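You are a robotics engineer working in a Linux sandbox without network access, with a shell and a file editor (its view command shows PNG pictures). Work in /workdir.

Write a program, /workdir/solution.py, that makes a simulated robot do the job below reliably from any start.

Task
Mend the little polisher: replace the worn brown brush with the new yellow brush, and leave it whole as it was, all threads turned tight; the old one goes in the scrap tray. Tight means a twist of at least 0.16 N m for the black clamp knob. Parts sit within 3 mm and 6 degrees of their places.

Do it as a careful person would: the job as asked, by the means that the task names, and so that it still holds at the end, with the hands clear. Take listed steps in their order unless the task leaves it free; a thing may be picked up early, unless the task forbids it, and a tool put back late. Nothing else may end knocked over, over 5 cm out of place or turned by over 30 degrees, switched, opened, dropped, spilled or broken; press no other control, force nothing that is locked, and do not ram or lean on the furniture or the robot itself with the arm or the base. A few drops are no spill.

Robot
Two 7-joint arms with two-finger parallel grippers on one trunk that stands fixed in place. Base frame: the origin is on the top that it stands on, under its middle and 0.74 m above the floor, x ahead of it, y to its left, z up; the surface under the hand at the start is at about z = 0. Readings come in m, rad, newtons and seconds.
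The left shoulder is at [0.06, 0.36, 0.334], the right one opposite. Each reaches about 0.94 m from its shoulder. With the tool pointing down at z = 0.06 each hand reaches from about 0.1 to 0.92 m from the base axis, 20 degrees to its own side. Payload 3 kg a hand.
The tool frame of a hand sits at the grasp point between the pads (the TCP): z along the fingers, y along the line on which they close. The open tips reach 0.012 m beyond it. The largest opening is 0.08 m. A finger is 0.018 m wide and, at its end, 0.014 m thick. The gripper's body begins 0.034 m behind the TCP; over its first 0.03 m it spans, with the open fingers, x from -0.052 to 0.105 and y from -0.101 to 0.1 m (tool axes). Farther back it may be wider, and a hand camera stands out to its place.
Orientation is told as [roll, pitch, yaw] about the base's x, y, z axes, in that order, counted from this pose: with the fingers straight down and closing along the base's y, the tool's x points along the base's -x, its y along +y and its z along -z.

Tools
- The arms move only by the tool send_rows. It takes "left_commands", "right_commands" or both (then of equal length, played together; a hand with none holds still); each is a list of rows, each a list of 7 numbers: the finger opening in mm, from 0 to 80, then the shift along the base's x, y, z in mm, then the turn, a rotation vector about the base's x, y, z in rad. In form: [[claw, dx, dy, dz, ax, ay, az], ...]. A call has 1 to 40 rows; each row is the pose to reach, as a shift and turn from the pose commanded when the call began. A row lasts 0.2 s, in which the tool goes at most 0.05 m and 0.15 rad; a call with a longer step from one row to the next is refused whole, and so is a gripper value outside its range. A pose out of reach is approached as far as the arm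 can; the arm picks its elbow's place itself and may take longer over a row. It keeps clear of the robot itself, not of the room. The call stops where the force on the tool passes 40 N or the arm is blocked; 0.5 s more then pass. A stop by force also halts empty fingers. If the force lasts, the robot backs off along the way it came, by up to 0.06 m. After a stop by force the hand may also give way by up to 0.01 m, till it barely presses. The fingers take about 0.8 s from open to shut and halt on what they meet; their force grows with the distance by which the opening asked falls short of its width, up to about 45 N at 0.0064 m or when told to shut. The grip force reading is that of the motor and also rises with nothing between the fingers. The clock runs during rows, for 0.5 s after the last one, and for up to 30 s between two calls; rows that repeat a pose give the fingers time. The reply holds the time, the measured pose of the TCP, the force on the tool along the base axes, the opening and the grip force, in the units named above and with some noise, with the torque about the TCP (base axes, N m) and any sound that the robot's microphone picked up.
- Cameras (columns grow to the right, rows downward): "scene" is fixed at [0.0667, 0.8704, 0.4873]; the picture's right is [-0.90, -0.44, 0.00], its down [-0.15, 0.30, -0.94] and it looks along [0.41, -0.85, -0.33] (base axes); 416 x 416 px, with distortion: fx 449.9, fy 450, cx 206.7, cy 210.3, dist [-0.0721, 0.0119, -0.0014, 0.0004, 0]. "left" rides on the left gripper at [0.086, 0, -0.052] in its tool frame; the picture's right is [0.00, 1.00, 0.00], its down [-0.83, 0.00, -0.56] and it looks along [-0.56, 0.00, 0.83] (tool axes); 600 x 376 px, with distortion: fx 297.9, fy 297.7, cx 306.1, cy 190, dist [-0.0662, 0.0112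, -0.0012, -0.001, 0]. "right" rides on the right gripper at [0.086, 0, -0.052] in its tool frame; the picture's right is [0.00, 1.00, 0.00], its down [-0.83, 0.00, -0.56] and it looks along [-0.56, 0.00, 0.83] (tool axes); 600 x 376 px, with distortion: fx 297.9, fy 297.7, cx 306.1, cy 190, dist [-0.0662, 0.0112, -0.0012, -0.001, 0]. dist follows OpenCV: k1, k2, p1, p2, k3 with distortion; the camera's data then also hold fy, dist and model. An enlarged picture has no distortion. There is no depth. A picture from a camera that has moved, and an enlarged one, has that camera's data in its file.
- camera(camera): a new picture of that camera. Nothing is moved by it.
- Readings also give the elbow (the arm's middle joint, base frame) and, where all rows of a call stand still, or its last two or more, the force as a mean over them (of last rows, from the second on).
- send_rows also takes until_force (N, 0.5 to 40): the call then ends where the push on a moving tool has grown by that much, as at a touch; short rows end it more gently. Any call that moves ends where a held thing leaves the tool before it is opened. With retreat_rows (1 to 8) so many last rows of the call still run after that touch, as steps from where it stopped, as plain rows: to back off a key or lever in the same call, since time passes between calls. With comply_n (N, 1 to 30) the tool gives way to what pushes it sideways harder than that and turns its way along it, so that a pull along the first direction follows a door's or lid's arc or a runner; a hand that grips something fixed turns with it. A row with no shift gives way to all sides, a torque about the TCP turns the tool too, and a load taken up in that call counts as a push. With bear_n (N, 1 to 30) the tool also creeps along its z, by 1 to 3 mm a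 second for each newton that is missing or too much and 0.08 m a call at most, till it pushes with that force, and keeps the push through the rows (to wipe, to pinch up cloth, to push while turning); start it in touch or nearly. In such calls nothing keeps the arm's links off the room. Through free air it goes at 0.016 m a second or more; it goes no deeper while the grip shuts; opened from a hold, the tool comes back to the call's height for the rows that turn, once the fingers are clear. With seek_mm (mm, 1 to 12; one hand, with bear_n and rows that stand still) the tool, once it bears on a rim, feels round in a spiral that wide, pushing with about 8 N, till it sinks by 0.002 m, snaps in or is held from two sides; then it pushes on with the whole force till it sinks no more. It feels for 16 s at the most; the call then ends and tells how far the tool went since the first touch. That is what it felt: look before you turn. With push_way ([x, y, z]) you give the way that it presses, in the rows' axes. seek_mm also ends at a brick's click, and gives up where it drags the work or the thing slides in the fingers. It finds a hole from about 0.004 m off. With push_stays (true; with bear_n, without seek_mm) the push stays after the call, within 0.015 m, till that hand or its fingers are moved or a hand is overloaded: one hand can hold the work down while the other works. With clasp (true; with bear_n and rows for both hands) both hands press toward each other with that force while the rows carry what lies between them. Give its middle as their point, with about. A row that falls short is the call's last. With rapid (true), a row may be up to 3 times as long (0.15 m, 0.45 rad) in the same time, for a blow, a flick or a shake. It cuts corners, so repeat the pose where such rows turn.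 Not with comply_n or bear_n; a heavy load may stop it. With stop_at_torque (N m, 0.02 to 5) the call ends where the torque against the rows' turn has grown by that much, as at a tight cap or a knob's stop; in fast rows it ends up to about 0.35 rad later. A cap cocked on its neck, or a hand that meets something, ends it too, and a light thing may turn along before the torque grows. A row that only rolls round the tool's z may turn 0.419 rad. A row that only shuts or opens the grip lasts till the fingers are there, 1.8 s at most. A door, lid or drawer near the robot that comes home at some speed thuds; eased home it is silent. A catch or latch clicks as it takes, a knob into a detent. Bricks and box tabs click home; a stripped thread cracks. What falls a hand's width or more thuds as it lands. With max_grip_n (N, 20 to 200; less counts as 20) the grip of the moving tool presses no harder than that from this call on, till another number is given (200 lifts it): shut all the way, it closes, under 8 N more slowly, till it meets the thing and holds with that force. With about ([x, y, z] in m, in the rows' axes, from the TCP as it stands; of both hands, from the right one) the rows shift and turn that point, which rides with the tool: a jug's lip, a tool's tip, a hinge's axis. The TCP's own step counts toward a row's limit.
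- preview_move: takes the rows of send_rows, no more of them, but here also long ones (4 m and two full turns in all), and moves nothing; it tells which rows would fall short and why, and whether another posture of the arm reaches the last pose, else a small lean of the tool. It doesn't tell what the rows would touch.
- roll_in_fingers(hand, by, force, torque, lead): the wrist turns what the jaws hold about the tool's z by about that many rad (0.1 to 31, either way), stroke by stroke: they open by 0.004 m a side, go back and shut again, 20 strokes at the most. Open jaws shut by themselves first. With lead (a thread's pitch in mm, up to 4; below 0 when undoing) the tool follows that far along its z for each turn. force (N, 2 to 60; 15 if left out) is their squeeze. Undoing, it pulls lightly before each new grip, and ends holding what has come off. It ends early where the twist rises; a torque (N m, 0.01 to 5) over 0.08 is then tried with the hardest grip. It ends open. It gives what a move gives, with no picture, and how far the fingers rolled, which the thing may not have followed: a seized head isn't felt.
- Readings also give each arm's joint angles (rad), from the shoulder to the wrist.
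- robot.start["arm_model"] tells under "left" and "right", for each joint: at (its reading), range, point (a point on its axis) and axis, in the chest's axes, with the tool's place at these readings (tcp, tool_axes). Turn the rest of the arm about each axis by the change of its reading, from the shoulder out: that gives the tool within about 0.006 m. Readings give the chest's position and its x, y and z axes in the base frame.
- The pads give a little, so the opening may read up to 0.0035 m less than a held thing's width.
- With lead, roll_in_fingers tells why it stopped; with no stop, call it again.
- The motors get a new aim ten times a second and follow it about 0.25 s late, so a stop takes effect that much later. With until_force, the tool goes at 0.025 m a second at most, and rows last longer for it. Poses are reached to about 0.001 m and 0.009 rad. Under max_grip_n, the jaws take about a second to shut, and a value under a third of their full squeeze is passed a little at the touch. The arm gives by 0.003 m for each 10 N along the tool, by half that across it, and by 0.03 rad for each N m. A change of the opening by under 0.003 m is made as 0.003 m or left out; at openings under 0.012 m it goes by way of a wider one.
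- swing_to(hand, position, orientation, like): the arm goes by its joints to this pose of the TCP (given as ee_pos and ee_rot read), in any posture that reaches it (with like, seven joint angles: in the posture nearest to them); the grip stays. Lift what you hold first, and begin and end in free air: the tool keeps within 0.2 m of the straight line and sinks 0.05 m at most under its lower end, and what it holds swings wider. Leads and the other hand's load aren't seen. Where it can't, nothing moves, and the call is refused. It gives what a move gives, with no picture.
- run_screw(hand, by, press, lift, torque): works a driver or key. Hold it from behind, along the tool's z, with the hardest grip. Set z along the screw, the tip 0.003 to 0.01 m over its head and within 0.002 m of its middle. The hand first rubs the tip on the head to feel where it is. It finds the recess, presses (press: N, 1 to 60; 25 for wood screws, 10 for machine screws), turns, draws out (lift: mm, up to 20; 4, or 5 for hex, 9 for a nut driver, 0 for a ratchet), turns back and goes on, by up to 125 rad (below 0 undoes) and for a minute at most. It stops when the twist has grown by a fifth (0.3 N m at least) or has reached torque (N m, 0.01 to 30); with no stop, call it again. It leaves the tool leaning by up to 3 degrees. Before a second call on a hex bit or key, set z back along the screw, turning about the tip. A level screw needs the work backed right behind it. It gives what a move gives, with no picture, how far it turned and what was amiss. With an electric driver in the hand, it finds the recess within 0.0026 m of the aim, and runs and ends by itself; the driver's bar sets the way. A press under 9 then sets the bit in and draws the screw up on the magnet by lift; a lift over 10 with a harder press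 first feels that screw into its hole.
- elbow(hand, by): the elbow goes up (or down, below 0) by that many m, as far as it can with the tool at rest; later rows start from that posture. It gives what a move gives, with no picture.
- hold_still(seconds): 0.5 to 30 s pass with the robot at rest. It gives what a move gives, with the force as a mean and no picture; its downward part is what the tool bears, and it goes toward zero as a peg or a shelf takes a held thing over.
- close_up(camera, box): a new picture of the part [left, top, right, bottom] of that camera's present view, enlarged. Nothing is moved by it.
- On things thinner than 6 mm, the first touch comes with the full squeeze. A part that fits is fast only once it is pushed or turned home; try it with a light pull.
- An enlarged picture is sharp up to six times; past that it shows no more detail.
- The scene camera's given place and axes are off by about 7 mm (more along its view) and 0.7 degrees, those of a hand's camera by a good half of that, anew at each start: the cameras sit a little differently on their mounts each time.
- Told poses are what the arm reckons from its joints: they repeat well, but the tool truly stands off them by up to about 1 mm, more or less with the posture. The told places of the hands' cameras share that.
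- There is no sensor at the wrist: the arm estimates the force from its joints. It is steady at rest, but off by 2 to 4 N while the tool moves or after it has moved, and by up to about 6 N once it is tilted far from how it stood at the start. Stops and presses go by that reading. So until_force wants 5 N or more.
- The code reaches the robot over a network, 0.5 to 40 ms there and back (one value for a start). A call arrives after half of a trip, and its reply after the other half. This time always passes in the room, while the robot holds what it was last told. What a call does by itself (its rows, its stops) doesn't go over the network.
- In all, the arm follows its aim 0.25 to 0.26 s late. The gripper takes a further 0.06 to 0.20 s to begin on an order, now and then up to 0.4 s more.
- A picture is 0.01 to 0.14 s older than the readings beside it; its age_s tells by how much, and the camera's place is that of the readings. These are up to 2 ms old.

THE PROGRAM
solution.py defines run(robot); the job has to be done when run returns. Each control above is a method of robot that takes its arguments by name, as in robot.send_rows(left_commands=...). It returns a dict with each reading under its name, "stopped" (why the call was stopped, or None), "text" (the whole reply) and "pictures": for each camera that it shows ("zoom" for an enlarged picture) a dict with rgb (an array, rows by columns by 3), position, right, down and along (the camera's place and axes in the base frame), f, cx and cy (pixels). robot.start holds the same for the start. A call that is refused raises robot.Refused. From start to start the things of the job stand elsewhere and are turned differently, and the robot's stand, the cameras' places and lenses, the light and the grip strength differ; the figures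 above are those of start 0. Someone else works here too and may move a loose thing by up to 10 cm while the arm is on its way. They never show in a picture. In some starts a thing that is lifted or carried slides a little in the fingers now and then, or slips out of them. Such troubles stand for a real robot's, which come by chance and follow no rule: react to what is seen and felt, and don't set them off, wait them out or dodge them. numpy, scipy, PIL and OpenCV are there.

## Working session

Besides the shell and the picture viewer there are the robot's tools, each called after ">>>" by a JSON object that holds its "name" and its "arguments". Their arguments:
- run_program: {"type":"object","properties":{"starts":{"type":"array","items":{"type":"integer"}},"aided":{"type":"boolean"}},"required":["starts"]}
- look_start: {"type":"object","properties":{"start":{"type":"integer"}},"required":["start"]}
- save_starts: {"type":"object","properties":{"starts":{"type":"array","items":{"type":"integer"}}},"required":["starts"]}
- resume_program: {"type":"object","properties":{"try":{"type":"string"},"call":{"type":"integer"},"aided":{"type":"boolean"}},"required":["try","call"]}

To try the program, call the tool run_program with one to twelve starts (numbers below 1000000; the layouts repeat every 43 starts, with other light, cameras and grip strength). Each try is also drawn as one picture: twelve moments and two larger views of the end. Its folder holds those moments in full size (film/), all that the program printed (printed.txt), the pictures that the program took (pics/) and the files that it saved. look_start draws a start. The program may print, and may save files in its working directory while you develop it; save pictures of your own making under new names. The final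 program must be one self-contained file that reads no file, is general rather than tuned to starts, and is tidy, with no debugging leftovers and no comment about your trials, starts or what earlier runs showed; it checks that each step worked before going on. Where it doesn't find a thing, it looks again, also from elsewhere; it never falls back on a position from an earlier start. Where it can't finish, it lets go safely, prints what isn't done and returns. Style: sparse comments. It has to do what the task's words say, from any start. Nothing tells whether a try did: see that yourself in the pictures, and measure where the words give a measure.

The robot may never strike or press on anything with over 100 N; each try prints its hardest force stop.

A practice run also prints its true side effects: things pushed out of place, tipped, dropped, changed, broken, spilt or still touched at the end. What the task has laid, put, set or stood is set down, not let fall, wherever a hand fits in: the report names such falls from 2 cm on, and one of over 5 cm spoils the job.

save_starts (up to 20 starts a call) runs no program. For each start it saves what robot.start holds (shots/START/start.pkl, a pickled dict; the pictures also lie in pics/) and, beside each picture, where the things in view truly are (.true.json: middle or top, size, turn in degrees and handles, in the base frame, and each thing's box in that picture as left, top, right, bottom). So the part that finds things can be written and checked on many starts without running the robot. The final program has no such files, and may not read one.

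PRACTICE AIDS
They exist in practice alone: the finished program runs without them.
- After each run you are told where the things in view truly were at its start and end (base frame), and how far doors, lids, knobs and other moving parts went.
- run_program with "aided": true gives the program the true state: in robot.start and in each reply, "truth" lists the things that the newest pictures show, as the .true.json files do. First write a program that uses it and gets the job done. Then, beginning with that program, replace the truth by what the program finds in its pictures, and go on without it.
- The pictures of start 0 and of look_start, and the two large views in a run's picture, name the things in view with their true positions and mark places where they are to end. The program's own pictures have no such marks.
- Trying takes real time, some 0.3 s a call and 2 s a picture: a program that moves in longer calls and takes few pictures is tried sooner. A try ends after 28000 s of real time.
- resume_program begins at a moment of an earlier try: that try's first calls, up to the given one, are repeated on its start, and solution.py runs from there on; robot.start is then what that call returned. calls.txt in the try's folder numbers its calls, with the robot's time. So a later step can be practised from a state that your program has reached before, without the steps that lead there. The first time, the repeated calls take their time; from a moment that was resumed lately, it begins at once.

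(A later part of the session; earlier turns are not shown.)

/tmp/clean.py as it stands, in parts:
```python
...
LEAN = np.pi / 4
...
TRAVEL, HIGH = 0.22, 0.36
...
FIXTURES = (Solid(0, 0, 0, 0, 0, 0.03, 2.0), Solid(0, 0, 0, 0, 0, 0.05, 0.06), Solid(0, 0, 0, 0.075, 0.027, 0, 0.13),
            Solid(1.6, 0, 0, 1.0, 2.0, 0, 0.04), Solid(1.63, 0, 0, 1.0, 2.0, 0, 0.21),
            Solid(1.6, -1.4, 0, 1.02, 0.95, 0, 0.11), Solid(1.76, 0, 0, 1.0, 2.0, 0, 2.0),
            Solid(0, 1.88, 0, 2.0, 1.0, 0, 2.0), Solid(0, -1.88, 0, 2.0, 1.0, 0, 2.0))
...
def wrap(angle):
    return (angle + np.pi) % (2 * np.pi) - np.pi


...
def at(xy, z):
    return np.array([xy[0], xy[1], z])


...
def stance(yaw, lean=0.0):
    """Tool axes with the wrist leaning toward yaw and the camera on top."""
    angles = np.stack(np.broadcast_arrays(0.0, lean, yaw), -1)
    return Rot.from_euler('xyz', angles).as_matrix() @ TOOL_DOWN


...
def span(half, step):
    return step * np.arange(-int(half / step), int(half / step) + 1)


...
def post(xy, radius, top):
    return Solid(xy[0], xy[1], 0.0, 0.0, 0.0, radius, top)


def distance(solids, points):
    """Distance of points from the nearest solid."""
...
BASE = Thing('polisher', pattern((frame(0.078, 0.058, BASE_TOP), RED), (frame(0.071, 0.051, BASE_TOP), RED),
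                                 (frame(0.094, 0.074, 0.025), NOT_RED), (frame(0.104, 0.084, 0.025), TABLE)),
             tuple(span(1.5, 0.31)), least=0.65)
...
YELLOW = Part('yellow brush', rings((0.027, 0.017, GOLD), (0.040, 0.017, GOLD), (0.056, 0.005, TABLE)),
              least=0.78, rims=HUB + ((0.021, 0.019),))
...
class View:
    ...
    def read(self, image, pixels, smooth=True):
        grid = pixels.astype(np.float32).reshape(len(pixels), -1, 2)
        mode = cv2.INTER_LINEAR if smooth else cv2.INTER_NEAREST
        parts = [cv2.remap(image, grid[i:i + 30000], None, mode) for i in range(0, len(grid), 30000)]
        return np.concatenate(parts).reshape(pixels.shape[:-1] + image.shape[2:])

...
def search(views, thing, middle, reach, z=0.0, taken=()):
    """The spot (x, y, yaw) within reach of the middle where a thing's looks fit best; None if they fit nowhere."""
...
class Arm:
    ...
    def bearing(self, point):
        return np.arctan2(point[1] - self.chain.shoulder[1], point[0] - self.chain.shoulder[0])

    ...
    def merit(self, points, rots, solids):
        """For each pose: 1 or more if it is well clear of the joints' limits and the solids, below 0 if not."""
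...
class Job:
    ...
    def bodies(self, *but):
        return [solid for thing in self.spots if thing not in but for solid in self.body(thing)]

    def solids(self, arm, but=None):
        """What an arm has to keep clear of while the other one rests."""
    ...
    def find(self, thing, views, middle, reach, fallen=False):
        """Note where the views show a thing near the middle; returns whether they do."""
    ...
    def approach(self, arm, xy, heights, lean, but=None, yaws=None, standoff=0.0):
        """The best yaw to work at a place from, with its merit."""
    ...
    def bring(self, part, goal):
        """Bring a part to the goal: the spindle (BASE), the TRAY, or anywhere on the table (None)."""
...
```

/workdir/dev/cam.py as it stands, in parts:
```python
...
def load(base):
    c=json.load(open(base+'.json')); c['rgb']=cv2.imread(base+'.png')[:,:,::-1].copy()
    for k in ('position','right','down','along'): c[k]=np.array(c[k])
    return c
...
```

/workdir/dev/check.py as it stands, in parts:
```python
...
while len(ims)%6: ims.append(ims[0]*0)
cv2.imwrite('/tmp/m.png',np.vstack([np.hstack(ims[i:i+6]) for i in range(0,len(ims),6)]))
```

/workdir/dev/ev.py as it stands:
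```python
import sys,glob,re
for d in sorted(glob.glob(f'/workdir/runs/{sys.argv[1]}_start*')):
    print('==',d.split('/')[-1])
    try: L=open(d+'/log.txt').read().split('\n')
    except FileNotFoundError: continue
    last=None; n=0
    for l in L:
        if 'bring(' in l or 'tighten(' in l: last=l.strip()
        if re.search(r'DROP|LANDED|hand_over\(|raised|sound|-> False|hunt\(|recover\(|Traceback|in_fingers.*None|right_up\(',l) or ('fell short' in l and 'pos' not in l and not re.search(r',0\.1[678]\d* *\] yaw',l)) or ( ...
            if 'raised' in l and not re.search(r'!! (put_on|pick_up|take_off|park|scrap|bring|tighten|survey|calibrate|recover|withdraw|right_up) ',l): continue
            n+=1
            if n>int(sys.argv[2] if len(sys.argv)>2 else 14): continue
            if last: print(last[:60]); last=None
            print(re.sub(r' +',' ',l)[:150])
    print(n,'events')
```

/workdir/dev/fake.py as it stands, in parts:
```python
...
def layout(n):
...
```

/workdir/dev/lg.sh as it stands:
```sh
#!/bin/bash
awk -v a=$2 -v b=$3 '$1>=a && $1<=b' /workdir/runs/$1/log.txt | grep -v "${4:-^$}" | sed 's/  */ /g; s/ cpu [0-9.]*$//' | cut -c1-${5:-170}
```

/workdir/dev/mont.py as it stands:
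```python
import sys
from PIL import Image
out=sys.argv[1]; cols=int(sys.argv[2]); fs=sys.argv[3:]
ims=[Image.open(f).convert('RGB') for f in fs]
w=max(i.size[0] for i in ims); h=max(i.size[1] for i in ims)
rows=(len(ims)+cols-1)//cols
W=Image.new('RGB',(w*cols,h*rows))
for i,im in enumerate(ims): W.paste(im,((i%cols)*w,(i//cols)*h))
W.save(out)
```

```bash
cd /workdir; python3 dev/ev.py 056 40; cat runs/03[4-9]*/printed.txt runs/04[0178]*/printed.txt | grep slipped | sort | uniq -c
```

```text
== 056_start17206
325.8 #190 bring(worn brush,scrap tray)
 362.3 #207 find(spacer,(view28),[0.1269,0.2012,0. ],(0.1200,0.1200)) -> False spot=[0.1269,0.2012,0. ] err_mm=[0.9 1.2] cpu 0.0
362.3 #207 bring(yellow brush,polisher)
 390.8 #224 [fell short right at [ 0.2282,-0.088 , 0.219 ] yaw 1.01 wanted [ 0.2242,-0.0982, 0.2118] rot 0.03 q [-0.663, 0.237, 1.689, 2.409,-0.155, 1
 392.4 #225 [fell short right at [ 0.2239,-0.0983, 0.3522] yaw 1.01 wanted [ 0.2282,-0.088 , 0.36 ] rot 0.03 q [-0.941, 0.492, 2.077, 2.246,-0.19 , 1.
 394.8 #228 [swing_to right pos=[ 0.1819,-0.1661, 0.3606] F=[ 1.6, 0.4,-4.6] w=0.0299 stop=refused: it found no way there; nothing moved]
 401.8 #232 [swing_to right pos=[ 0.2615,-0.0393, 0.3606] F=[-0.9,-0.5,-2.4] w=0.0299 stop=refused: it found no way there; nothing moved]
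 410.4 #235 !! put_on raised Again line 640
 414.0 #237 [fell short right at [ 0.1263,-0.601 , 0.2204] yaw -1.20 wanted [ 0.125 ,-0.6 , 0.0738] rot 0.00 q [-2.857, 1.723, 1.751, 2.478,-0.798, 2.
 416.4 #240 [swing_to right pos=[ 0.1262,-0.6006, 0.3602] F=[-0.8, 0.9, 2.8] w=0.0299 stop=refused: it found no way there; nothing moved]
 433.9 #249 set_down -> False
480.8 #278 bring(spacer,polisher)
 507.9 #293 [sound thud]
 507.9 #293 DROP spacer from [0.1544,0.1416,0.22 ]
 507.9 #293 !! put_on raised Slip <<run_path>.Arm object at 0x7fa4a0105160> line 1583
 507.9 #293 recover(spacer,left,[0.1746,0.1028,0.2201])
 509.9 #296 find(spacer,(view42),[0.1045,0.166 ,0.9878],(0.1200,0.1200)) -> False spot=[0.1045,0.166 ,0.9878] err_mm=[-1.5 -2. ] cpu 0.0
 509.9 #296 LANDED spacer [0.106, 0.168, 0.014] tilt 90
 511.8 #298 find(spacer,(view43),[0.1056,0.1694,0.3301],(0.1200,0.1200)) -> False spot=[0.1056,0.1694,0.3301] err_mm=[-0.4 1.4] cpu 0.0
 513.9 #300 !! pick_up raised Again line 1217
 536.3 #308 find(spacer,(view45),[0.1088,0.1701,0.4687],(0.1200,0.1200)) -> False spot=[0.1088,0.1701,0.4687] err_mm=[2.8 2.1] cpu 0.0
 538.4 #310 !! pick_up raised Again line 1217
 538.4 #310 !! bring raised Trouble neither arm can reach the spacer line 1038
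20 events
== 056_start17209
64.5 #44  bring(knob,None)
 203.5 #129 find(yellow brush,(view16),[ 0.2812,-0.2774, 0. ],(0.1200,0.1200)) -> False spot=[ 0.2812,-0.2774, 0. ] err_mm=[ 0.2 -2.4] cpu 0.0
427.1 #235 bring(spacer,polisher)
 446.7 #247 [sound thud]
 446.7 #247 DROP spacer from [ 0.279 ,-0.1464, 0.22 ]
 446.7 #247 !! put_on raised Slip <<run_path>.Arm object at 0x7f5458381160> line 1583
 446.7 #247 recover(spacer,left,[ 0.2808,-0.1327, 0.2194])
 448.6 #250 find(spacer,(view37),[ 0.2731,-0.1334,-1.544 ],(0.1200,0.1200)) -> False spot=[ 0.2731,-0.1334,-1.544 ] err_mm=[ 0.1 -1.4] cpu 0.0
 448.6 #250 LANDED spacer [0.273, -0.132, 0.014] tilt 90
 450.1 #252 find(spacer,(view38),[ 0.2732,-0.1332,-1.5298],(0.1200,0.1200)) -> False spot=[ 0.2732,-0.1332,-1.5298] err_mm=[ 0.2 -1.2] cpu 0.0
 464.2 #260 pick_up -> False
 495.6 #280 [sound thud]
 495.6 #280 DROP spacer from [ 0.2838,-0.1152, 0.22 ]
 495.6 #280 !! put_on raised Slip <<run_path>.Arm object at 0x7f5458381160> line 1583
 495.6 #280 recover(spacer,left,[ 0.2848,-0.0994, 0.2199])
 497.6 #283 find(spacer,(view44),[ 0.2848,-0.0994, 0.2199],(0.1300,0.1300)) -> False cpu 0.1
 497.6 #283 hunt(left,spacer,[ 0.2848,-0.0994, 0.2199])
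 502.7 #285 LANDED spacer [0.331, -0.229, 0.014] tilt 90
 510.7 #289 find(spacer,(view46),[ 0.3308,-0.2298, 1.2219],(0.1200,0.1200)) -> False spot=[ 0.3308,-0.2298, 1.2219] err_mm=[-0.2 -0.8] cpu 0.0
 529.2 #297 pick_up -> False
636.2 #362 bring(buffing wheel,polisher)
 655.9 #374 [sound thud]
 655.9 #374 DROP buffing wheel from [ 0.1831,-0.1352, 0.22 ]
 655.9 #374 !! put_on raised Slip <<run_path>.Arm object at 0x7f5458381160> line 1583
 655.9 #374 recover(buffing wheel,left,[ 0.1901,-0.1206, 0.2201])
 658.0 #377 LANDED buffing wheel [0.223, -0.139, 0.015] tilt 0
690.2 #397 bring(flange,polisher)
 706.3 #409 [sound thud]
 706.3 #409 DROP flange from [ 0.3731,-0.149 , 0.22 ]
 706.3 #409 !! put_on raised Slip <<run_path>.Arm object at 0x7f5458381160> line 1583
 706.3 #409 recover(flange,left,[ 0.3593,-0.1403, 0.2199])
 708.1 #412 LANDED flange [0.373, -0.15, 0.007] tilt 0
 721.6 #423 [sound thud]
 721.6 #423 DROP flange from [ 0.3661,-0.1451, 0.22 ]
 721.6 #423 !! put_on raised Slip <<run_path>.Arm object at 0x7f5458381160> line 1583
 721.6 #423 recover(flange,left,[ 0.3495,-0.1334, 0.2197])
 723.6 #426 LANDED flange [0.369, -0.145, 0.007] tilt 0
759.1 #450 bring(knob,polisher)
 784.4 #465 [sound thud]
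 784.4 #465 DROP knob from [0.3949,0.1316,0.22 ]
 784.4 #465 !! put_on raised Slip <<run_path>.Arm object at 0x7f5458381160> line 1583
 784.4 #465 recover(knob,left,[0.3762,0.0813,0.2195])
 786.2 #468 LANDED knob [0.397, 0.134, 0.01] tilt 0
 800.7 #479 [sound thud]
 800.7 #479 DROP knob from [ 0.2834,-0.0515, 0.22 ]
46 events
== 056_start17210
305.5 #180 bring(spacer,None)
 329.0 #189 [swing_to left pos=[ 0.3212,-0.2023, 0.3602] F=[-1. ,-0.1,-3.4] w=0.0286 stop=refused: it found no way there; nothing moved]
 329.0 #190 [swing_to left pos=[ 0.3212,-0.2023, 0.3602] F=[-1. ,-0.1,-3.4] w=0.0286 stop=refused: it found no way there; nothing moved]
441.8 #248 bring(spacer,polisher)
 456.9 #259 [sound thud]
 456.9 #259 DROP spacer from [ 0.3526,-0.081 , 0.22 ]
 456.9 #259 !! put_on raised Slip <<run_path>.Arm object at 0x7fc0d75ee490> line 1583
 456.9 #259 recover(spacer,right,[ 0.3572,-0.0969, 0.2203])
 458.9 #262 LANDED spacer [0.356, -0.089, 0.006] tilt 0
 473.3 #273 [sound thud]
 473.3 #273 DROP spacer from [ 0.3649,-0.122 , 0.22 ]
 473.3 #273 !! put_on raised Slip <<run_path>.Arm object at 0x7fc0d75ee490> line 1583
 473.3 #273 recover(spacer,right,[ 0.3684,-0.1401, 0.2195])
 475.1 #276 LANDED spacer [0.362, -0.118, 0.046] tilt 0
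 477.7 #278 find(spacer,(view43),[ 0.3614,-0.1111, 0. ],(0.1300,0.1300)) -> False spot=[ 0.3614,-0.1111, 0. ] err_mm=[-0.6 6.9] cpu 0.1
 477.7 #278 hunt(right,spacer,[ 0.3614,-0.1111, 0. ])
 486.0 #281 find(spacer,(view44),[ 0.4614,-0.1111, 0.38 ],(0.3500,0.3500)) -> False spot=[ 0.3614,-0.1111, 0. ] err_mm=[-0.6 6.9] cpu 0.6
 500.1 #285 !! pick_up raised Again line 1179
 500.1 #285 !! bring raised Trouble neither arm can reach the spacer line 1038
17 events
== 056_start17214
 28.6 #22 find(yellow brush,(view2,view4,view5,view6),(0.3200,0),(0.3200,0.6800)) -> False cpu 0.1
 45.2 #32 find(yellow brush,(view2,view4,view5,view6,view7,view8),(0.3200,0),(0.3200,0.6800)) -> False cpu 0.1
430.1 #244 bring(spacer,polisher)
 445.5 #255 [sound thud]
 445.5 #255 DROP spacer from [0.4463,0.135 ,0.22 ]
 445.5 #255 !! put_on raised Slip <<run_path>.Arm object at 0x7f29462a1160> line 1583
 445.5 #255 recover(spacer,left,[0.4336,0.0961,0.2202])
 447.6 #258 LANDED spacer [0.445, 0.132, 0.006] tilt 0
 461.4 #269 [sound thud]
 461.4 #269 DROP spacer from [0.4255,0.0757,0.22 ]
 461.4 #269 !! put_on raised Slip <<run_path>.Arm object at 0x7f29462a1160> line 1583
 461.4 #269 recover(spacer,left,[0.3994,0.023 ,0.2196])
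 463.3 #272 LANDED spacer [0.422, 0.065, 0.006] tilt 0
540.7 #314 bring(buffing wheel,polisher)
 557.4 #326 [sound thud]
 557.4 #326 DROP buffing wheel from [0.2747,0.3248,0.22 ]
 557.4 #326 !! put_on raised Slip <<run_path>.Arm object at 0x7f29462a1160> line 1583
 557.4 #326 recover(buffing wheel,left,[0.2834,0.3186,0.2203])
 559.2 #329 LANDED buffing wheel [0.302, 0.315, 0.015] tilt 0
585.7 #349 bring(flange,polisher)
 602.0 #360 [sound thud]
 602.0 #360 DROP flange from [0.3876,0.1612,0.22 ]
 602.0 #360 !! put_on raised Slip <<run_path>.Arm object at 0x7f29462a1160> line 1583
 602.0 #360 recover(flange,left,[0.3879,0.0914,0.2208])
 604.1 #363 find(flange,(view68),[0.3879,0.0914,0.2208],(0.1300,0.1300)) -> False cpu 0.0
 604.1 #363 hunt(left,flange,[0.3879,0.0914,0.2208])
 613.6 #366 LANDED flange [0.385, 0.177, 0.007] tilt 0
 635.4 #378 [sound thud]
 635.4 #378 DROP flange from [0.3878,0.1007,0.22 ]
 635.4 #378 !! put_on raised Slip <<run_path>.Arm object at 0x7f29462a1160> line 1583
 635.4 #378 recover(flange,left,[0.3757,0.029 ,0.2196])
 637.2 #381 LANDED flange [0.388, 0.109, 0.007] tilt 0
661.6 #400 bring(knob,polisher)
 680.6 #412 [sound thud]
 680.6 #412 DROP knob from [0.3442,0.0553,0.22 ]
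 680.6 #412 !! put_on raised Slip <<run_path>.Arm object at 0x7f29462a1160> line 1583
 680.6 #412 recover(knob,left,[0.3243,0.0017,0.2198])
 682.5 #415 LANDED knob [0.346, 0.055, 0.01] tilt 0
 696.6 #426 [sound thud]
 696.6 #426 DROP knob from [ 0.2492,-0.1107, 0.22 ]
 696.6 #426 !! put_on raised Slip <<run_path>.Arm object at 0x7f29462a1160> line 1583
 696.6 #426 recover(knob,left,[ 0.2297,-0.1304, 0.2206])
 698.5 #429 find(knob,(view86),[ 0.1459,-0.1807, 0. ],(0.1200,0.1200)) -> False spot=[ 0.1459,-0.1807, 0. ] err_mm=[-0.1 0.3] cpu 0.0
 698.5 #429 LANDED knob [0.146, -0.181, 0.01] tilt 180
43 events
      5 The black brush has slipped from the fingers.
      5 The buffing wheel has slipped from the fingers.
      8 The flange has slipped from the fingers.
      6 The spacer has slipped from the fingers.
      4 The worn brush has slipped from the fingers.
      3 The yellow brush has slipped from the fingers.
```

```bash
cd /workdir && cat > /tmp/sl.py <<'EOF'
import glob,re,numpy as np
for d in sorted(glob.glob('/workdir/runs/0*')):
    try: T=open(d+'/log.txt').read()
    except FileNotFoundError: continue
    if 'DROP' in T: continue
    m=re.search(r'calibrate -> .*?spot=\[([^\]]*)\]',T)
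    if not m: continue
    b=np.array([float(x) for x in m.group(1).split(',')])
    L=T.split('\n'); last=''
    for i,l in enumerate(L):
        if 'bring(' in l: last=l.split('bring')[1]
        m=re.search(r'recover\((.*?),(left|right),\[([^\]]*)\]',l)
        if m:
            p=np.array([float(x) for x in m.group(3).split(',')])
            nxt=[x for x in L[i:i+30] if 'find(' in x and '-> True' in x and m.group(1) in x]
            s=re.search(r'spot=\[([^\]]*)\]',nxt[0]) if nxt else None
            land=np.array([float(x) for x in s.group(1).split(',')])[:2] if s else None
            print(d.split('/')[-1],last,'z',p[2].round(2),'from spindle',np.hypot(*(p-b)[:2]).round(3),'landed', None if land is None else (np.hypot(*(land-b[:2])).round(2), np.hypot(*(land-p[:2])).round(2)))
EOF
python3 /tmp/sl.py; grep -n "#2[2-4][0-9]" runs/056_start17206/q.txt | cut -c1-170 | head -40
```

```text
021_start102 (black brush,None) z 0.07 from spindle 0.408 landed (np.float64(0.41), np.float64(0.0))
021_start3 (black brush,polisher) z 0.06 from spindle 0.4 landed (np.float64(0.4), np.float64(0.0))
021_start9 (flange,None) z 0.22 from spindle 0.002 landed (np.float64(0.15), np.float64(0.14))
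021_start9 (buffing wheel,None) z 0.21 from spindle 0.001 landed (np.float64(0.21), np.float64(0.21))
021_start9 (black brush,polisher) z 0.06 from spindle 0.28 landed (np.float64(0.28), np.float64(0.0))
023_start101 (worn brush,scrap tray) z 0.06 from spindle 0.24 landed (np.float64(0.24), np.float64(0.0))
023_start101 (worn brush,scrap tray) z 0.38 from spindle 0.152 landed (np.float64(0.15), np.float64(0.01))
023_start101 (worn brush,scrap tray) z 0.38 from spindle 0.143 landed (np.float64(0.12), np.float64(0.03))
023_start108 (buffing wheel,None) z 0.22 from spindle 0.422 landed (np.float64(0.41), np.float64(0.01))
024_start101 (buffing wheel,polisher) z 0.17 from spindle 0.307 landed (np.float64(0.31), np.float64(0.0))
030_start210 (black brush,polisher) z 0.21 from spindle 0.431 landed (np.float64(0.43), np.float64(0.0))
030_start211 (knob,polisher) z 0.18 from spindle 0.001 landed (np.float64(0.1), np.float64(0.1))
033_start318 (spacer,polisher) z 0.17 from spindle 0.157 landed (np.float64(0.15), np.float64(0.16))
033_start318 (flange,polisher) z 0.14 from spindle 0.451 landed (np.float64(0.46), np.float64(0.01))
033_start320 (buffing wheel,None) z 0.21 from spindle 0.001 landed (np.float64(0.36), np.float64(0.36))
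033_start320 (yellow brush,polisher) z 0.22 from spindle 0.168 landed (np.float64(0.2), np.float64(0.07))
035_start4308 (buffing wheel,polisher) z 0.22 from spindle 0.466 landed (np.float64(0.46), np.float64(0.01))
041_start4308 (buffing wheel,None) z 0.04 from spindle 0.466 landed (np.float64(0.47), np.float64(0.0))
041_start8606 (spacer,polisher) z 0.17 from spindle 0.315 landed (np.float64(0.36), np.float64(0.12))
041_start8609 (black brush,None) z 0.22 from spindle 0.241 landed (np.float64(0.19), np.float64(0.06))
041_start8609 (spacer,None) z 0.12 from spindle 0.001 landed (np.float64(0.36), np.float64(0.35))
041_start8610 (buffing wheel,polisher) z 0.06 from spindle 0.385 landed (np.float64(0.38), np.float64(0.01))
041_start8623 (flange,polisher) z 0.05 from spindle 0.287 landed (np.float64(0.29), np.float64(0.0))
041_start8625 (yellow brush,polisher) z 0.22 from spindle 0.17 landed (np.float64(0.2), np.float64(0.04))
041_start8626 (flange,None) z 0.22 from spindle 0.134 landed (np.float64(0.44), np.float64(0.31))
041_start8626 (spacer,polisher) z 0.26 from spindle 0.138 landed (np.float64(0.14), np.float64(0.0))
041_start8630 (yellow brush,polisher) z 0.19 from spindle 0.251 landed (np.float64(0.25), np.float64(0.0))
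041_start8630 (spacer,polisher) z 0.05 from spindle 0.145 landed (np.float64(0.14), np.float64(0.0))
041_start8642 (flange,polisher) z 0.18 from spindle 0.193 landed (np.float64(0.19), np.float64(0.0))
190:387.7 #221 send_ right [0.31 0.02 0.22] yaw 0.98 q [ 0.07  0.64  1.06  1.86 -0.35  1.76  0.36] elbow [ 0.27 -0.27  0.56] plan [ 0.16 -0.2   0.6 ] off 0.14
191:388.9 #222 send_ right [0.31 0.04 0.22] yaw 1.01 q [ 0.13  0.67  1.04  1.81 -0.36  1.79  0.37] elbow [ 0.28 -0.26  0.56] plan [ 0.16 -0.19  0.59] off 0.14
192:390.8 #224 send_ right [ 0.23 -0.09  0.22] yaw 1.01 q [-0.66  0.24  1.69  2.41 -0.16  1.53  0.18] elbow [ 0.16 -0.34  0.64] plan [ 0.1  -0.3   0.65] off 0.07
193:392.4 #225 send_ right [ 0.22 -0.1   0.35] yaw 1.01 q [-0.94  0.49  2.08  2.25 -0.19  1.93  0.36] elbow [ 0.19 -0.41  0.63] plan [ 0.07 -0.35  0.66] off 0.14
194:393.5 #226 send_ right [ 0.18 -0.17  0.36] yaw 1.01 q [-1.12  0.77  2.28  2.46 -0.21  1.99  0.52] elbow [ 0.2 -0.5  0.6] plan [ 0.02 -0.42  0.65] off 0.20
195:394.8 #227 elbow right [ 0.18 -0.17  0.36] yaw 1.01 q [-1.58  0.54  2.66  2.47 -0.09  1.94  0.22] elbow [ 0.1  -0.46  0.64] plan [ 0.02 -0.42  0.65] off 0.09
196:396.6 #229 send_ right [ 0.26 -0.04  0.36] yaw 1.01 q [-1.26  0.02  2.27  2.   -0.    1.93  0.01] elbow [ 0.11 -0.3   0.65] plan [ 0.1  -0.29  0.65] off 0.00
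197:397.4 #230 elbow right [ 0.26 -0.04  0.36] yaw 1.01 q [-1.26  0.02  2.28  2.   -0.    1.93  0.01] elbow [ 0.11 -0.3   0.65] plan [ 0.1  -0.29  0.65] off 0.00
198:401.8 #231 swing right [ 0.26 -0.04  0.36] yaw 1.01 q [-1.8   0.01  2.81  2.   -0.    1.93  0.  ] elbow [ 0.1  -0.3   0.65] plan [ 0.1  -0.29  0.65] off 0.00
199:406.7 #233 send_ right [ 0.27 -0.54  0.4 ] yaw -0.69 q [-2.57  0.78  2.14  2.23 -0.22  2.1   0.61] elbow [-0.06 -0.52  0.59] plan [ 0.04 -0.34  0.66] off 0.22
200:409.5 #234 send_ right [ 0.12 -0.59  0.42] yaw -1.30 q [-2.84  1.4   2.14  2.26 -0.28  2.29  1.25] elbow [-0.21 -0.52  0.43] plan [ 0.04 -0.29  0.65] off 0.40
201:410.4 #235 send_ right [ 0.12 -0.59  0.42] yaw -1.30 q [-2.84  1.4   2.14  2.26 -0.28  2.29  1.25] elbow [-0.21 -0.52  0.43] plan [ 0.04 -0.29  0.65] off 0.40
202:411.5 #236 elbow right [ 0.12 -0.59  0.42] yaw -1.30 q [-2.85  1.38  2.14  2.26 -0.27  2.28  1.23] elbow [-0.21 -0.51  0.44] plan [ 0.04 -0.29  0.65] off 0.40
203:414.0 #237 send_ right [ 0.13 -0.6   0.22] yaw -1.20 q [-2.86  1.72  1.75  2.48 -0.8   2.26  1.16] elbow [-0.22 -0.53  0.3 ] plan [ 0.06 -0.38  0.66] off 0.48
204:415.5 #238 send_ right [ 0.13 -0.6   0.36] yaw -1.20 q [-2.82  1.45  2.03  2.33 -0.43  2.28  1.15] elbow [-0.21 -0.53  0.41] plan [ 0.04 -0.31  0.66] off 0.42
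205:416.4 #239 elbow right [ 0.13 -0.6   0.36] yaw -1.20 q [-2.84  1.4   2.03  2.34 -0.42  2.26  1.1 ] elbow [-0.21 -0.52  0.42] plan [ 0.04 -0.31  0.66] off 0.40
206:418.0 #241 send_ right [ 0.16 -0.73  0.36] yaw -1.20 q [-2.54  1.29  1.88  1.91 -0.58  2.33  0.95] elbow [-0.14 -0.59  0.44] plan [ 0.08 -0.43  0.65] off 0.34
207:420.0 #242 elbow right [ 0.16 -0.73  0.36] yaw -1.20 q [-2.83  0.29  1.66  2.   -0.2   1.96  0.16] elbow [ 0.   -0.46  0.64] plan [ 0.08 -0.44  0.65] off 0.08
208:423.5 #243 swing right [ 0.16 -0.73  0.36] yaw -1.21 q [-2.11 -0.02  0.84  2.01 -0.05  1.93 -0.07] elbow [ 0.09 -0.43  0.65] plan [ 0.08 -0.44  0.65] off 0.00
209:425.7 #244 swing right [ 0.13 -0.6   0.36] yaw -1.20 q [-1.23 -0.41 -0.03  2.42 -0.05  1.92 -0.05] elbow [ 0.04 -0.31  0.66] plan [ 0.04 -0.31  0.66] off 0.01
210:428.4 #245 send_ right [ 0.12 -0.6   0.07] yaw -1.20 q [-1.18  0.2  -0.09  2.65 -0.04  1.07 -0.04] elbow [ 0.11 -0.5   0.63] plan [ 0.1  -0.5   0.63] off 0.01
211:430.0 #246 send_ right [ 0.13 -0.6   0.06] yaw -1.20 q [-1.22  0.26 -0.05  2.64 -0.04  1.02 -0.03] elbow [ 0.11 -0.51  0.62] plan [ 0.11 -0.51  0.62] off 0.01
212:431.1 #247 send_ right [ 0.12 -0.6   0.05] yaw -1.20 q [-1.22  0.26 -0.05  2.64 -0.04  1.02 -0.04] elbow [ 0.11 -0.51  0.62] plan [ 0.11 -0.52  0.62] off 0.01
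213:432.2 #248 send_ right [ 0.13 -0.6   0.05] yaw -1.20 q [-1.22  0.27 -0.05  2.64 -0.04  1.02 -0.04] elbow [ 0.11 -0.52  0.62] plan [ 0.11 -0.52  0.62] off 0.00
214:433.9 #249 send_ right [ 0.12 -0.6   0.22] yaw -1.21 q [-1.19 -0.22 -0.08  2.62 -0.06  1.52 -0.03] elbow [ 0.06 -0.38  0.66] plan [ 0.06 -0.37  0.66] off 0.01
```

```bash
cd /workdir && dev/lg.sh 056_start17206 360 482 "fit(" 170 | head -70; dev/lg.sh 056_start17209 800 820 "fit(" 170; grep "#2[01][0-9]" runs/056_start17206/q.txt | cut -c1-170 | tail -14
```

```text
 362.3 #207 find(worn brush,(view28),[ 0.2561, 0.1362,-1.5807],(0.1300,0.1300)) -> True spot=[0.2567,0.1363,0. ] err_mm=[-0.3 0.3]
 362.3 #207 find(spacer,(view28),[0.1269,0.2012,0. ],(0.1200,0.1200)) -> False spot=[0.1269,0.2012,0. ] err_mm=[0.9 1.2]
 362.3 #207 set_down -> True
 362.3 #207 bring(yellow brush,polisher)
 368.9 #210 vault(left,[0.1242,0.5914,0.42 ],1.3000,0.7854) -> None
 368.9 #210 choose(yellow brush,polisher) -> (right,0.7854,polisher)
 368.9 #210 pick_up(right,yellow brush,0.7854)
 370.2 #211 travel(right,[ 0.1958,-0.3239, 0.22 ],0.2590,0.7854)
 375.2 #213 find(yellow brush,(view29),[ 0.1958,-0.3239, 0. ],(0.1300,0.1300)) -> True spot=[ 0.1974,-0.3225, 0. ] err_mm=[ 1.4 -1.5]
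 377.1 #215 measure_part(view30,yellow brush) -> yellow brush spot=[ 0.196 ,-0.3214, 0. ] err_mm=[-0. -0.4]
 381.4 #218 grasp(right,yellow brush,0.0300) -> True
 382.7 #219 pick_up -> True
 382.7 #219 put_on(right,yellow brush)
 382.7 #219 reach_spindle(right,yellow brush)
 382.7 #219 lookout(right,[ 0.224 ,-0.0985, 0.046 ],0.0280,1.0104,0.7854)
 382.7 #220 [off aim [-0.6679, 0.4695,-0.6 ] 0.007]
 382.7 #220 travel(right,[0.309,0.037,0.22 ],1.0104,0.7854)
 388.9 #223 lookout -> view32
 388.9 #223 measure_spindle(view32) -> True spot=[ 0.2242,-0.0982,-1.5379] err_mm=[ 0.2 -0.2]
 388.9 #223 reach_spindle -> 1.0104
 390.8 #224 [fell short right at [ 0.2282,-0.088 , 0.219 ] yaw 1.01 wanted [ 0.2242,-0.0982, 0.2118] rot 0.03 q [-0.663, 0.237, 1.689, 2.409,-0.155, 1.529, 0.182]]
 392.4 #225 [fell short right at [ 0.2239,-0.0983, 0.3522] yaw 1.01 wanted [ 0.2282,-0.088 , 0.36 ] rot 0.03 q [-0.941, 0.492, 2.077, 2.246,-0.19 , 1.927, 0.361]]
 394.8 #228 [swing_to right pos=[ 0.1819,-0.1661, 0.3606] F=[ 1.6, 0.4,-4.6] w=0.0299 stop=refused: it found no way there; nothing moved]
 401.8 #232 [swing_to right pos=[ 0.2615,-0.0393, 0.3606] F=[-0.9,-0.5,-2.4] w=0.0299 stop=refused: it found no way there; nothing moved]
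 410.4 #235 vault(right,[ 0.1242,-0.5912, 0.42 ],-1.3000,0.7854) -> None
 410.4 #235 !! baulk raised Again line 640
 410.4 #235 !! put_on raised Again line 640
 410.4 #235 park(right)
 410.4 #235 parking(right,yellow brush) -> ([ 0.125,-0.6 , 0. ],-1.2000)
 410.4 #235 set_down(right,[ 0.125,-0.6 , 0. ],0.0000,-1.2000)
 410.4 #235 travel(right,[ 0.125 ,-0.6 , 0.0738],-1.2000,0.7854)
 414.0 #237 [fell short right at [ 0.1263,-0.601 , 0.2204] yaw -1.20 wanted [ 0.125 ,-0.6 , 0.0738] rot 0.00 q [-2.857, 1.723, 1.751, 2.478,-0.798, 2.258, 1.159]]
 416.4 #240 [swing_to right pos=[ 0.1262,-0.6006, 0.3602] F=[-0.8, 0.9, 2.8] w=0.0299 stop=refused: it found no way there; nothing moved]
 428.4 #245 vault(right,[ 0.125 ,-0.6 , 0.0738],-1.2000,0.7854) -> None
 430.0 #246 [send_rows right pos=[ 0.1251,-0.6003, 0.0558] F=[-0.6, 0.9, 2.8] w=0.0299 stop=stopped in row 4 (right hand): the force on the tool changed by as muc]
 431.1 #247 [send_rows right pos=[ 0.125 ,-0.6001, 0.0547] F=[-0.6, 0.5, 2.4] w=0.0299 stop=stopped in row 3 (right hand): the force on the tool changed by as muc]
 432.2 #248 [send_rows right pos=[ 0.1251,-0.6006, 0.0539] F=[-0.8, 0.7, 1.4] w=0.0299 stop=stopped in row 3 (right hand): the force on the tool changed by as muc]
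 432.2 #248 touch(right,0.0288) -> 0.0539
 433.9 #249 set_down -> False
 433.9 #249 parking(right,yellow brush) -> ([ 0.3 ,-0.525, 0. ],-0.6000)
 433.9 #249 set_down(right,[ 0.3 ,-0.525, 0. ],0.0000,-0.6000)
 433.9 #249 travel(right,[ 0.3 ,-0.525 , 0.0738],-0.6000,0.7854)
 439.7 #251 [send_rows right pos=[ 0.3004,-0.5248, 0.0526] F=[0.1,0.3,1.8] w=0.0299 stop=stopped in row 6 (right hand): the force on the tool changed by as muc]
 441.5 #252 [send_rows right pos=[ 0.3007,-0.5249, 0.0459] F=[-0.8, 1.6, 1.1] w=0.0299 stop=stopped in row 7 (right hand): the force on the tool changed by as muc]
 442.6 #253 [send_rows right pos=[ 0.2998,-0.5254, 0.0443] F=[-1. , 1.5, 2.6] w=0.0299 stop=stopped in row 3 (right hand): the force on the tool changed by as muc]
 442.6 #253 touch(right,0.0288) -> 0.0443
 446.5 #257 find(yellow brush,(view33),[ 0.3 ,-0.525, 0. ],(0.1300,0.1300)) -> True spot=[ 0.3076,-0.5321, 0. ] err_mm=[ 0.6 -0.1]
 446.5 #257 set_down -> True
 446.5 #257 choose(yellow brush,polisher) -> (right,0.7854,polisher)
 446.5 #257 pick_up(right,yellow brush,0.7854)
 446.5 #257 travel(right,[ 0.3076,-0.5321, 0.22 ],-0.6076,0.7854)
 447.8 #259 find(yellow brush,(view34),[ 0.3076,-0.5321, 0. ],(0.1300,0.1300)) -> True spot=[ 0.3076,-0.532 , 0. ] err_mm=[ 0.6 -0. ]
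 449.7 #261 measure_part(view35,yellow brush) -> yellow brush spot=[ 0.3066,-0.5317, 0. ] err_mm=[-0.4 0.3]
 453.9 #264 grasp(right,yellow brush,0.0300) -> True
 455.3 #265 pick_up -> True
 455.3 #265 put_on(right,yellow brush)
 455.3 #265 reach_spindle(right,yellow brush)
 455.3 #265 lookout(right,[ 0.2242,-0.0982, 0.046 ],0.0280,0.5605,0.7854)
 455.3 #266 travel(right,[ 0.3597,-0.0132, 0.22 ],0.5605,0.7854)
 463.0 #269 vault(right,[ 0.3597,-0.0132, 0.22 ],0.5605,0.7854) -> None
 463.0 #270 lookout -> view37
 463.0 #270 measure_spindle(view37) -> True spot=[ 0.2248,-0.0981,-1.5379] err_mm=[ 0.8 -0.1]
 463.0 #270 reach_spindle -> 0.5605
 465.0 #272 in_fingers(right) -> -0.0004
 473.1 #275 [send_rows right pos=[ 0.225 ,-0.0981, 0.0799] F=[-1.1, 0.6, 0.1] w=0.0299 stop=stopped in row 5 (right hand): the force on the tool changed by as muc]
 474.1 #276 [send_rows right pos=[ 0.225 ,-0.0982, 0.0799] F=[-1.3, 0.8, 0. ] w=0.0299 stop=stopped in row 2 (right hand): the force on the tool changed by as muc]
 474.1 #276 touch(right,0.0758) -> 0.0799
 474.1 #276 slide_on(right,0.0798) -> True
 480.8 #278 bring(spacer,polisher)
 800.7 #479 [sound thud]
 800.7 #479 DROP knob from [ 0.2834,-0.0515, 0.22 ]
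 800.7 #479 !! travel raised Slip <<run_path>.Arm object at 0x7f5458381160> line 1583
 800.7 #479 !! lookout raised Slip <<run_path>.Arm object at 0x7f5458381160> line 1583
 800.7 #479 !! reach_spindle raised Slip <<run_path>.Arm object at 0x7f5458381160> line 1583
 800.7 #479 !! put_on raised Slip <<run_path>.Arm object at 0x7f5458381160> line 1583
 800.7 #479 recover(knob,left,[ 0.2655,-0.0674, 0.2201])
 802.5 #482 find(knob,(view88),[ 0.2655,-0.0674, 0.2201],(0.1300,0.1300)) -> False
 802.5 #482 hunt(left,knob,[ 0.2655,-0.0674, 0.2201])
 802.5 #482 travel(left,[ 0.3655,-0.0674, 0.38 ],-3.2003,0.6000)
 810.2 #485 find(knob,(view89),[ 0.3655,-0.0674, 0.38 ],(0.3500,0.3500)) -> True spot=[ 0.6845,-0.1832, 0. ] err_mm=[665.5 10.8]
 810.2 #485 hunt -> True
 810.2 #485 LANDED knob [0.019, -0.194, 0.01] tilt 0
 810.2 #485 !! choose raised Trouble neither arm can reach the knob line 1038
 810.2 #485 !! bring raised Trouble neither arm can reach the knob line 1038
 810.2 #485 withdraw()
 816.5 #488 vault(left,[0.1242,0.5914,0.42 ],1.3000,0.7854) -> None
358.4 #203 send_ left [0.26 0.14 0.04] yaw -0.84 q [ 0.69  0.4   0.14  2.47 -0.06  1.06  0.05] elbow [0.21 0.22 0.59] plan [0.19 0.21 0.59] off 0.02
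359.5 #204 send_ left [0.26 0.14 0.04] yaw -0.84 q [ 0.69  0.4   0.14  2.47 -0.06  1.06  0.05] elbow [0.21 0.22 0.59] plan [0.19 0.21 0.59] off 0.02
360.6 #205 send_ left [0.26 0.14 0.08] yaw -0.84 q [ 0.68  0.28  0.16  2.49 -0.04  1.16  0.04] elbow [0.18 0.24 0.62] plan [0.17 0.24 0.62] off 0.01
362.3 #206 send_ left [0.26 0.14 0.22] yaw -0.84 q [ 0.66 -0.07  0.18  2.46  0.01  1.53 -0.01] elbow [0.1  0.31 0.66] plan [0.1  0.31 0.65] off 0.00
364.0 #208 send_ left [0.26 0.14 0.36] yaw -0.84 q [ 0.65 -0.26  0.18  2.28  0.03  1.91 -0.04] elbow [0.05 0.35 0.66] plan [0.06 0.36 0.66] off 0.02
367.9 #209 swing left [0.12 0.59 0.42] yaw 1.30 q [-1.32 -0.46  0.01  2.31  0.    2.08 -0.01] elbow [0.04 0.3  0.65] plan [0.04 0.3  0.65] off 0.00
368.9 #210 send_ left [0.12 0.59 0.42] yaw 1.30 q [-1.32 -0.46  0.02  2.31  0.    2.08 -0.01] elbow [0.04 0.3  0.65] plan [0.04 0.3  0.65] off 0.00
370.2 #211 send_ right [ 0.12 -0.59  0.42] yaw -1.30 q [-1.31 -0.47  0.    2.31  0.    2.08 -0.  ] elbow [ 0.04 -0.29  0.65] plan [ 0.04 -0.29  0.65] off 0.00
375.2 #212 send_ right [ 0.2  -0.32  0.22] yaw 0.26 q [-0.36 -0.72  0.69  2.93  0.27  1.62 -0.34] elbow [-0.07 -0.25  0.61] plan [-0.04 -0.39  0.64] off 0.14
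377.1 #214 send_ right [ 0.2  -0.32  0.09] yaw 0.26 q [-0.6  -0.14  0.92  2.99  0.14  1.03 -0.11] elbow [ 0.1  -0.31  0.65] plan [ 0.11 -0.35  0.66] off 0.04
377.9 #216 send_ right [ 0.2  -0.32  0.07] yaw 0.26 q [-0.65  0.01  0.92  2.98 -0.01  0.94  0.01] elbow [ 0.14 -0.34  0.65] plan [ 0.14 -0.34  0.65] off 0.00
380.1 #217 send_ right [ 0.2  -0.32  0.03] yaw 0.26 q [-0.64  0.3   0.74  2.93 -0.37  0.82  0.27] elbow [ 0.22 -0.41  0.62] plan [ 0.2  -0.32  0.63] off 0.09
381.4 #218 send_ right [ 0.2  -0.32  0.03] yaw 0.26 q [-0.64  0.3   0.74  2.93 -0.37  0.82  0.28] elbow [ 0.22 -0.41  0.62] plan [ 0.2  -0.32  0.63] off 0.09
382.7 #219 send_ right [ 0.2  -0.32  0.06] yaw 0.26 q [-0.71  0.1   0.93  2.98 -0.11  0.89  0.09] elbow [ 0.16 -0.36  0.64] plan [ 0.16 -0.33  0.65] off 0.03
```

```bash
cd /workdir && cat > /tmp/cov.py <<'EOF'
import sys; sys.argv=['x']
src=open('/workdir/dev/fake.py').read().split('def one')[0]
exec(src)
def go(n):
    class R: pass
    r=R(); r.start=pickle.load(open(f'/workdir/shots/{n}/start.pkl','rb')); job=Job(r)
    job.spots.update(layout(n)); job.spots.pop(YELLOW); job.stack=[YELLOW]
    rng=np.random.default_rng(n); out=[]
    while len(out)<40:
        p=job.spots[BASE][:2]+rng.normal(0,0.17,2)
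        if distance([*FIXTURES,*job.bodies(),post((0.06,0.36),0.07,1),post((0.06,-0.36),0.07,1)],at(p,0))<0.015 or p[0]<-0.05: continue
        a=rng.uniform(0,np.pi)
        f=lambda yaws,lean=0.0:max(job.approach(arm,p,(0.015,TRAVEL,HIGH),lean,None,yaws)[0] for arm in job.arms)
        two=a+np.array([0,np.pi])
        out.append([f(two),f(np.r_[two,two+0.25,two-0.25]),f(two,LEAN),f(two+np.pi/2),f(None),f(None,LEAN)])
    return out
with mp.Pool(2) as P: M=np.concatenate(P.map(go,range(0,43,3)))
for lim in (0,-0.2):
    o=M>lim
    print(lim,'now',o[:,0].mean(),'tol',o[:,1].mean(),'+lean',(o[:,0]|o[:,2]).mean(),'+face',(o[:,0]|o[:,3]).mean(),'tol+lean',(o[:,1]|o[:,2]).mean(),'all',o[:,:4].any(1).mean(),'any yaw lean0',o[:,4].mean(),'flat',o[:,4:].any(1).mean())
EOF
time python3 /tmp/cov.py
```

```text
0 now 0.4083333333333333 tol 0.4683333333333333 +lean 0.5066666666666667 +face 0.525 tol+lean 0.555 all 0.6216666666666667 any yaw lean0 0.6266666666666667 flat 0.8633333333333333
-0.2 now 0.4866666666666667 tol 0.5416666666666666 +lean 0.595 +face 0.5933333333333334 tol+lean 0.6383333333333333 all 0.7033333333333334 any yaw lean0 0.6733333333333333 flat 0.905
real	0m38.910s
user	1m12.984s
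sys	0m0.177s
```

```bash
cd /workdir && cat > /tmp/cov2.py <<'EOF'
import sys; sys.argv=['x']
src=open('/workdir/dev/fake.py').read().split('def one')[0]
exec(src)
def go(n):
    class R: pass
    r=R(); r.start=pickle.load(open(f'/workdir/shots/{n}/start.pkl','rb')); job=Job(r)
    job.spots.update(layout(n)); job.spots.pop(YELLOW); job.stack=[YELLOW]
    xs=np.arange(-0.06,0.62,0.03); ys=np.arange(-0.66,0.67,0.03)
    im=np.zeros((len(xs),len(ys)*3+2,3),np.uint8)
    for i,x in enumerate(xs):
      for j,y in enumerate(ys):
        p=np.array([x,y])
        if distance([*FIXTURES,*job.bodies(),post((0.06,0.36),0.07,1),post((0.06,-0.36),0.07,1)],at(p,0))<0.015: continue
        yaws=span(3.1,0.39)
        for k,(lean,hs) in enumerate(((0.0,(0.015,TRAVEL,HIGH)),(0.0,(0.015,0.1)),(LEAN,(0.015,TRAVEL,HIGH)))):
            ok=np.zeros(len(yaws),bool)
            for arm in job.arms:
                each=np.repeat(yaws,len(hs)); pts=np.tile([at(p,z) for z in hs],(len(yaws),1))
                m=arm.merit(pts,stance(each,lean),job.solids(arm)).reshape(len(yaws),-1).min(1)
                ok|=(m>0)&(np.abs(wrap(yaws-arm.bearing(p)))<2.45)
            f=ok.mean()
            im[i,j+k*(len(ys)+1)]=(0,0,255) if f==0 else (0,int(90+165*f),0)
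    return cv2.resize(im[::-1,::-1],None,fx=8,fy=8,interpolation=cv2.INTER_NEAREST)
with mp.Pool(2) as P: cv2.imwrite('/tmp/m.png',np.vstack(P.map(go,[6,0])))
EOF
time python3 /tmp/cov2.py
```

```text
real	0m49.098s
user	1m36.410s
sys	0m0.112s
```

View /tmp/m.png

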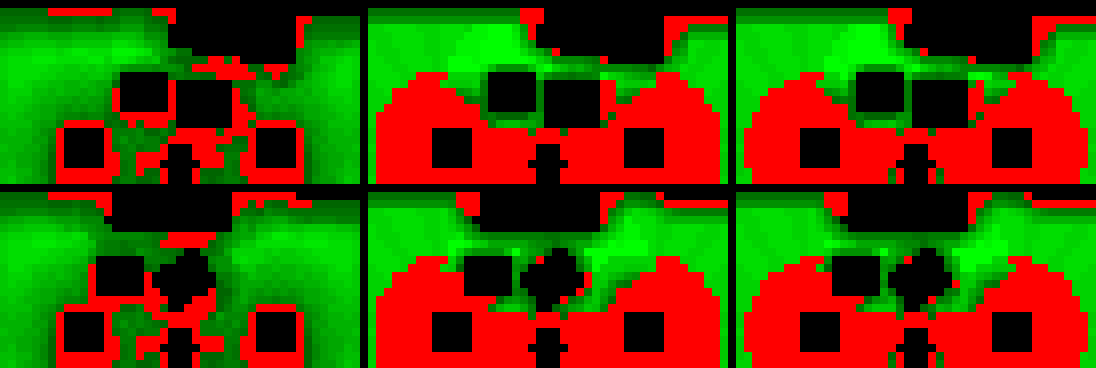

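```bash
cd /workdir && ls runs/056_start17210/pics | tail -12 | tr '\n' ' '; P=$(ls runs/056_start17210/pics/*.png | tail -6); python3 dev/mont.py /tmp/m.png 2 $P
```

```text
308_right.json 308_right.png 313_right.json 313_right.png 319_right.json 319_right.png 321_right.json 321_right.png 324_right.json 324_right.png 329_right.json 329_right.png 
```

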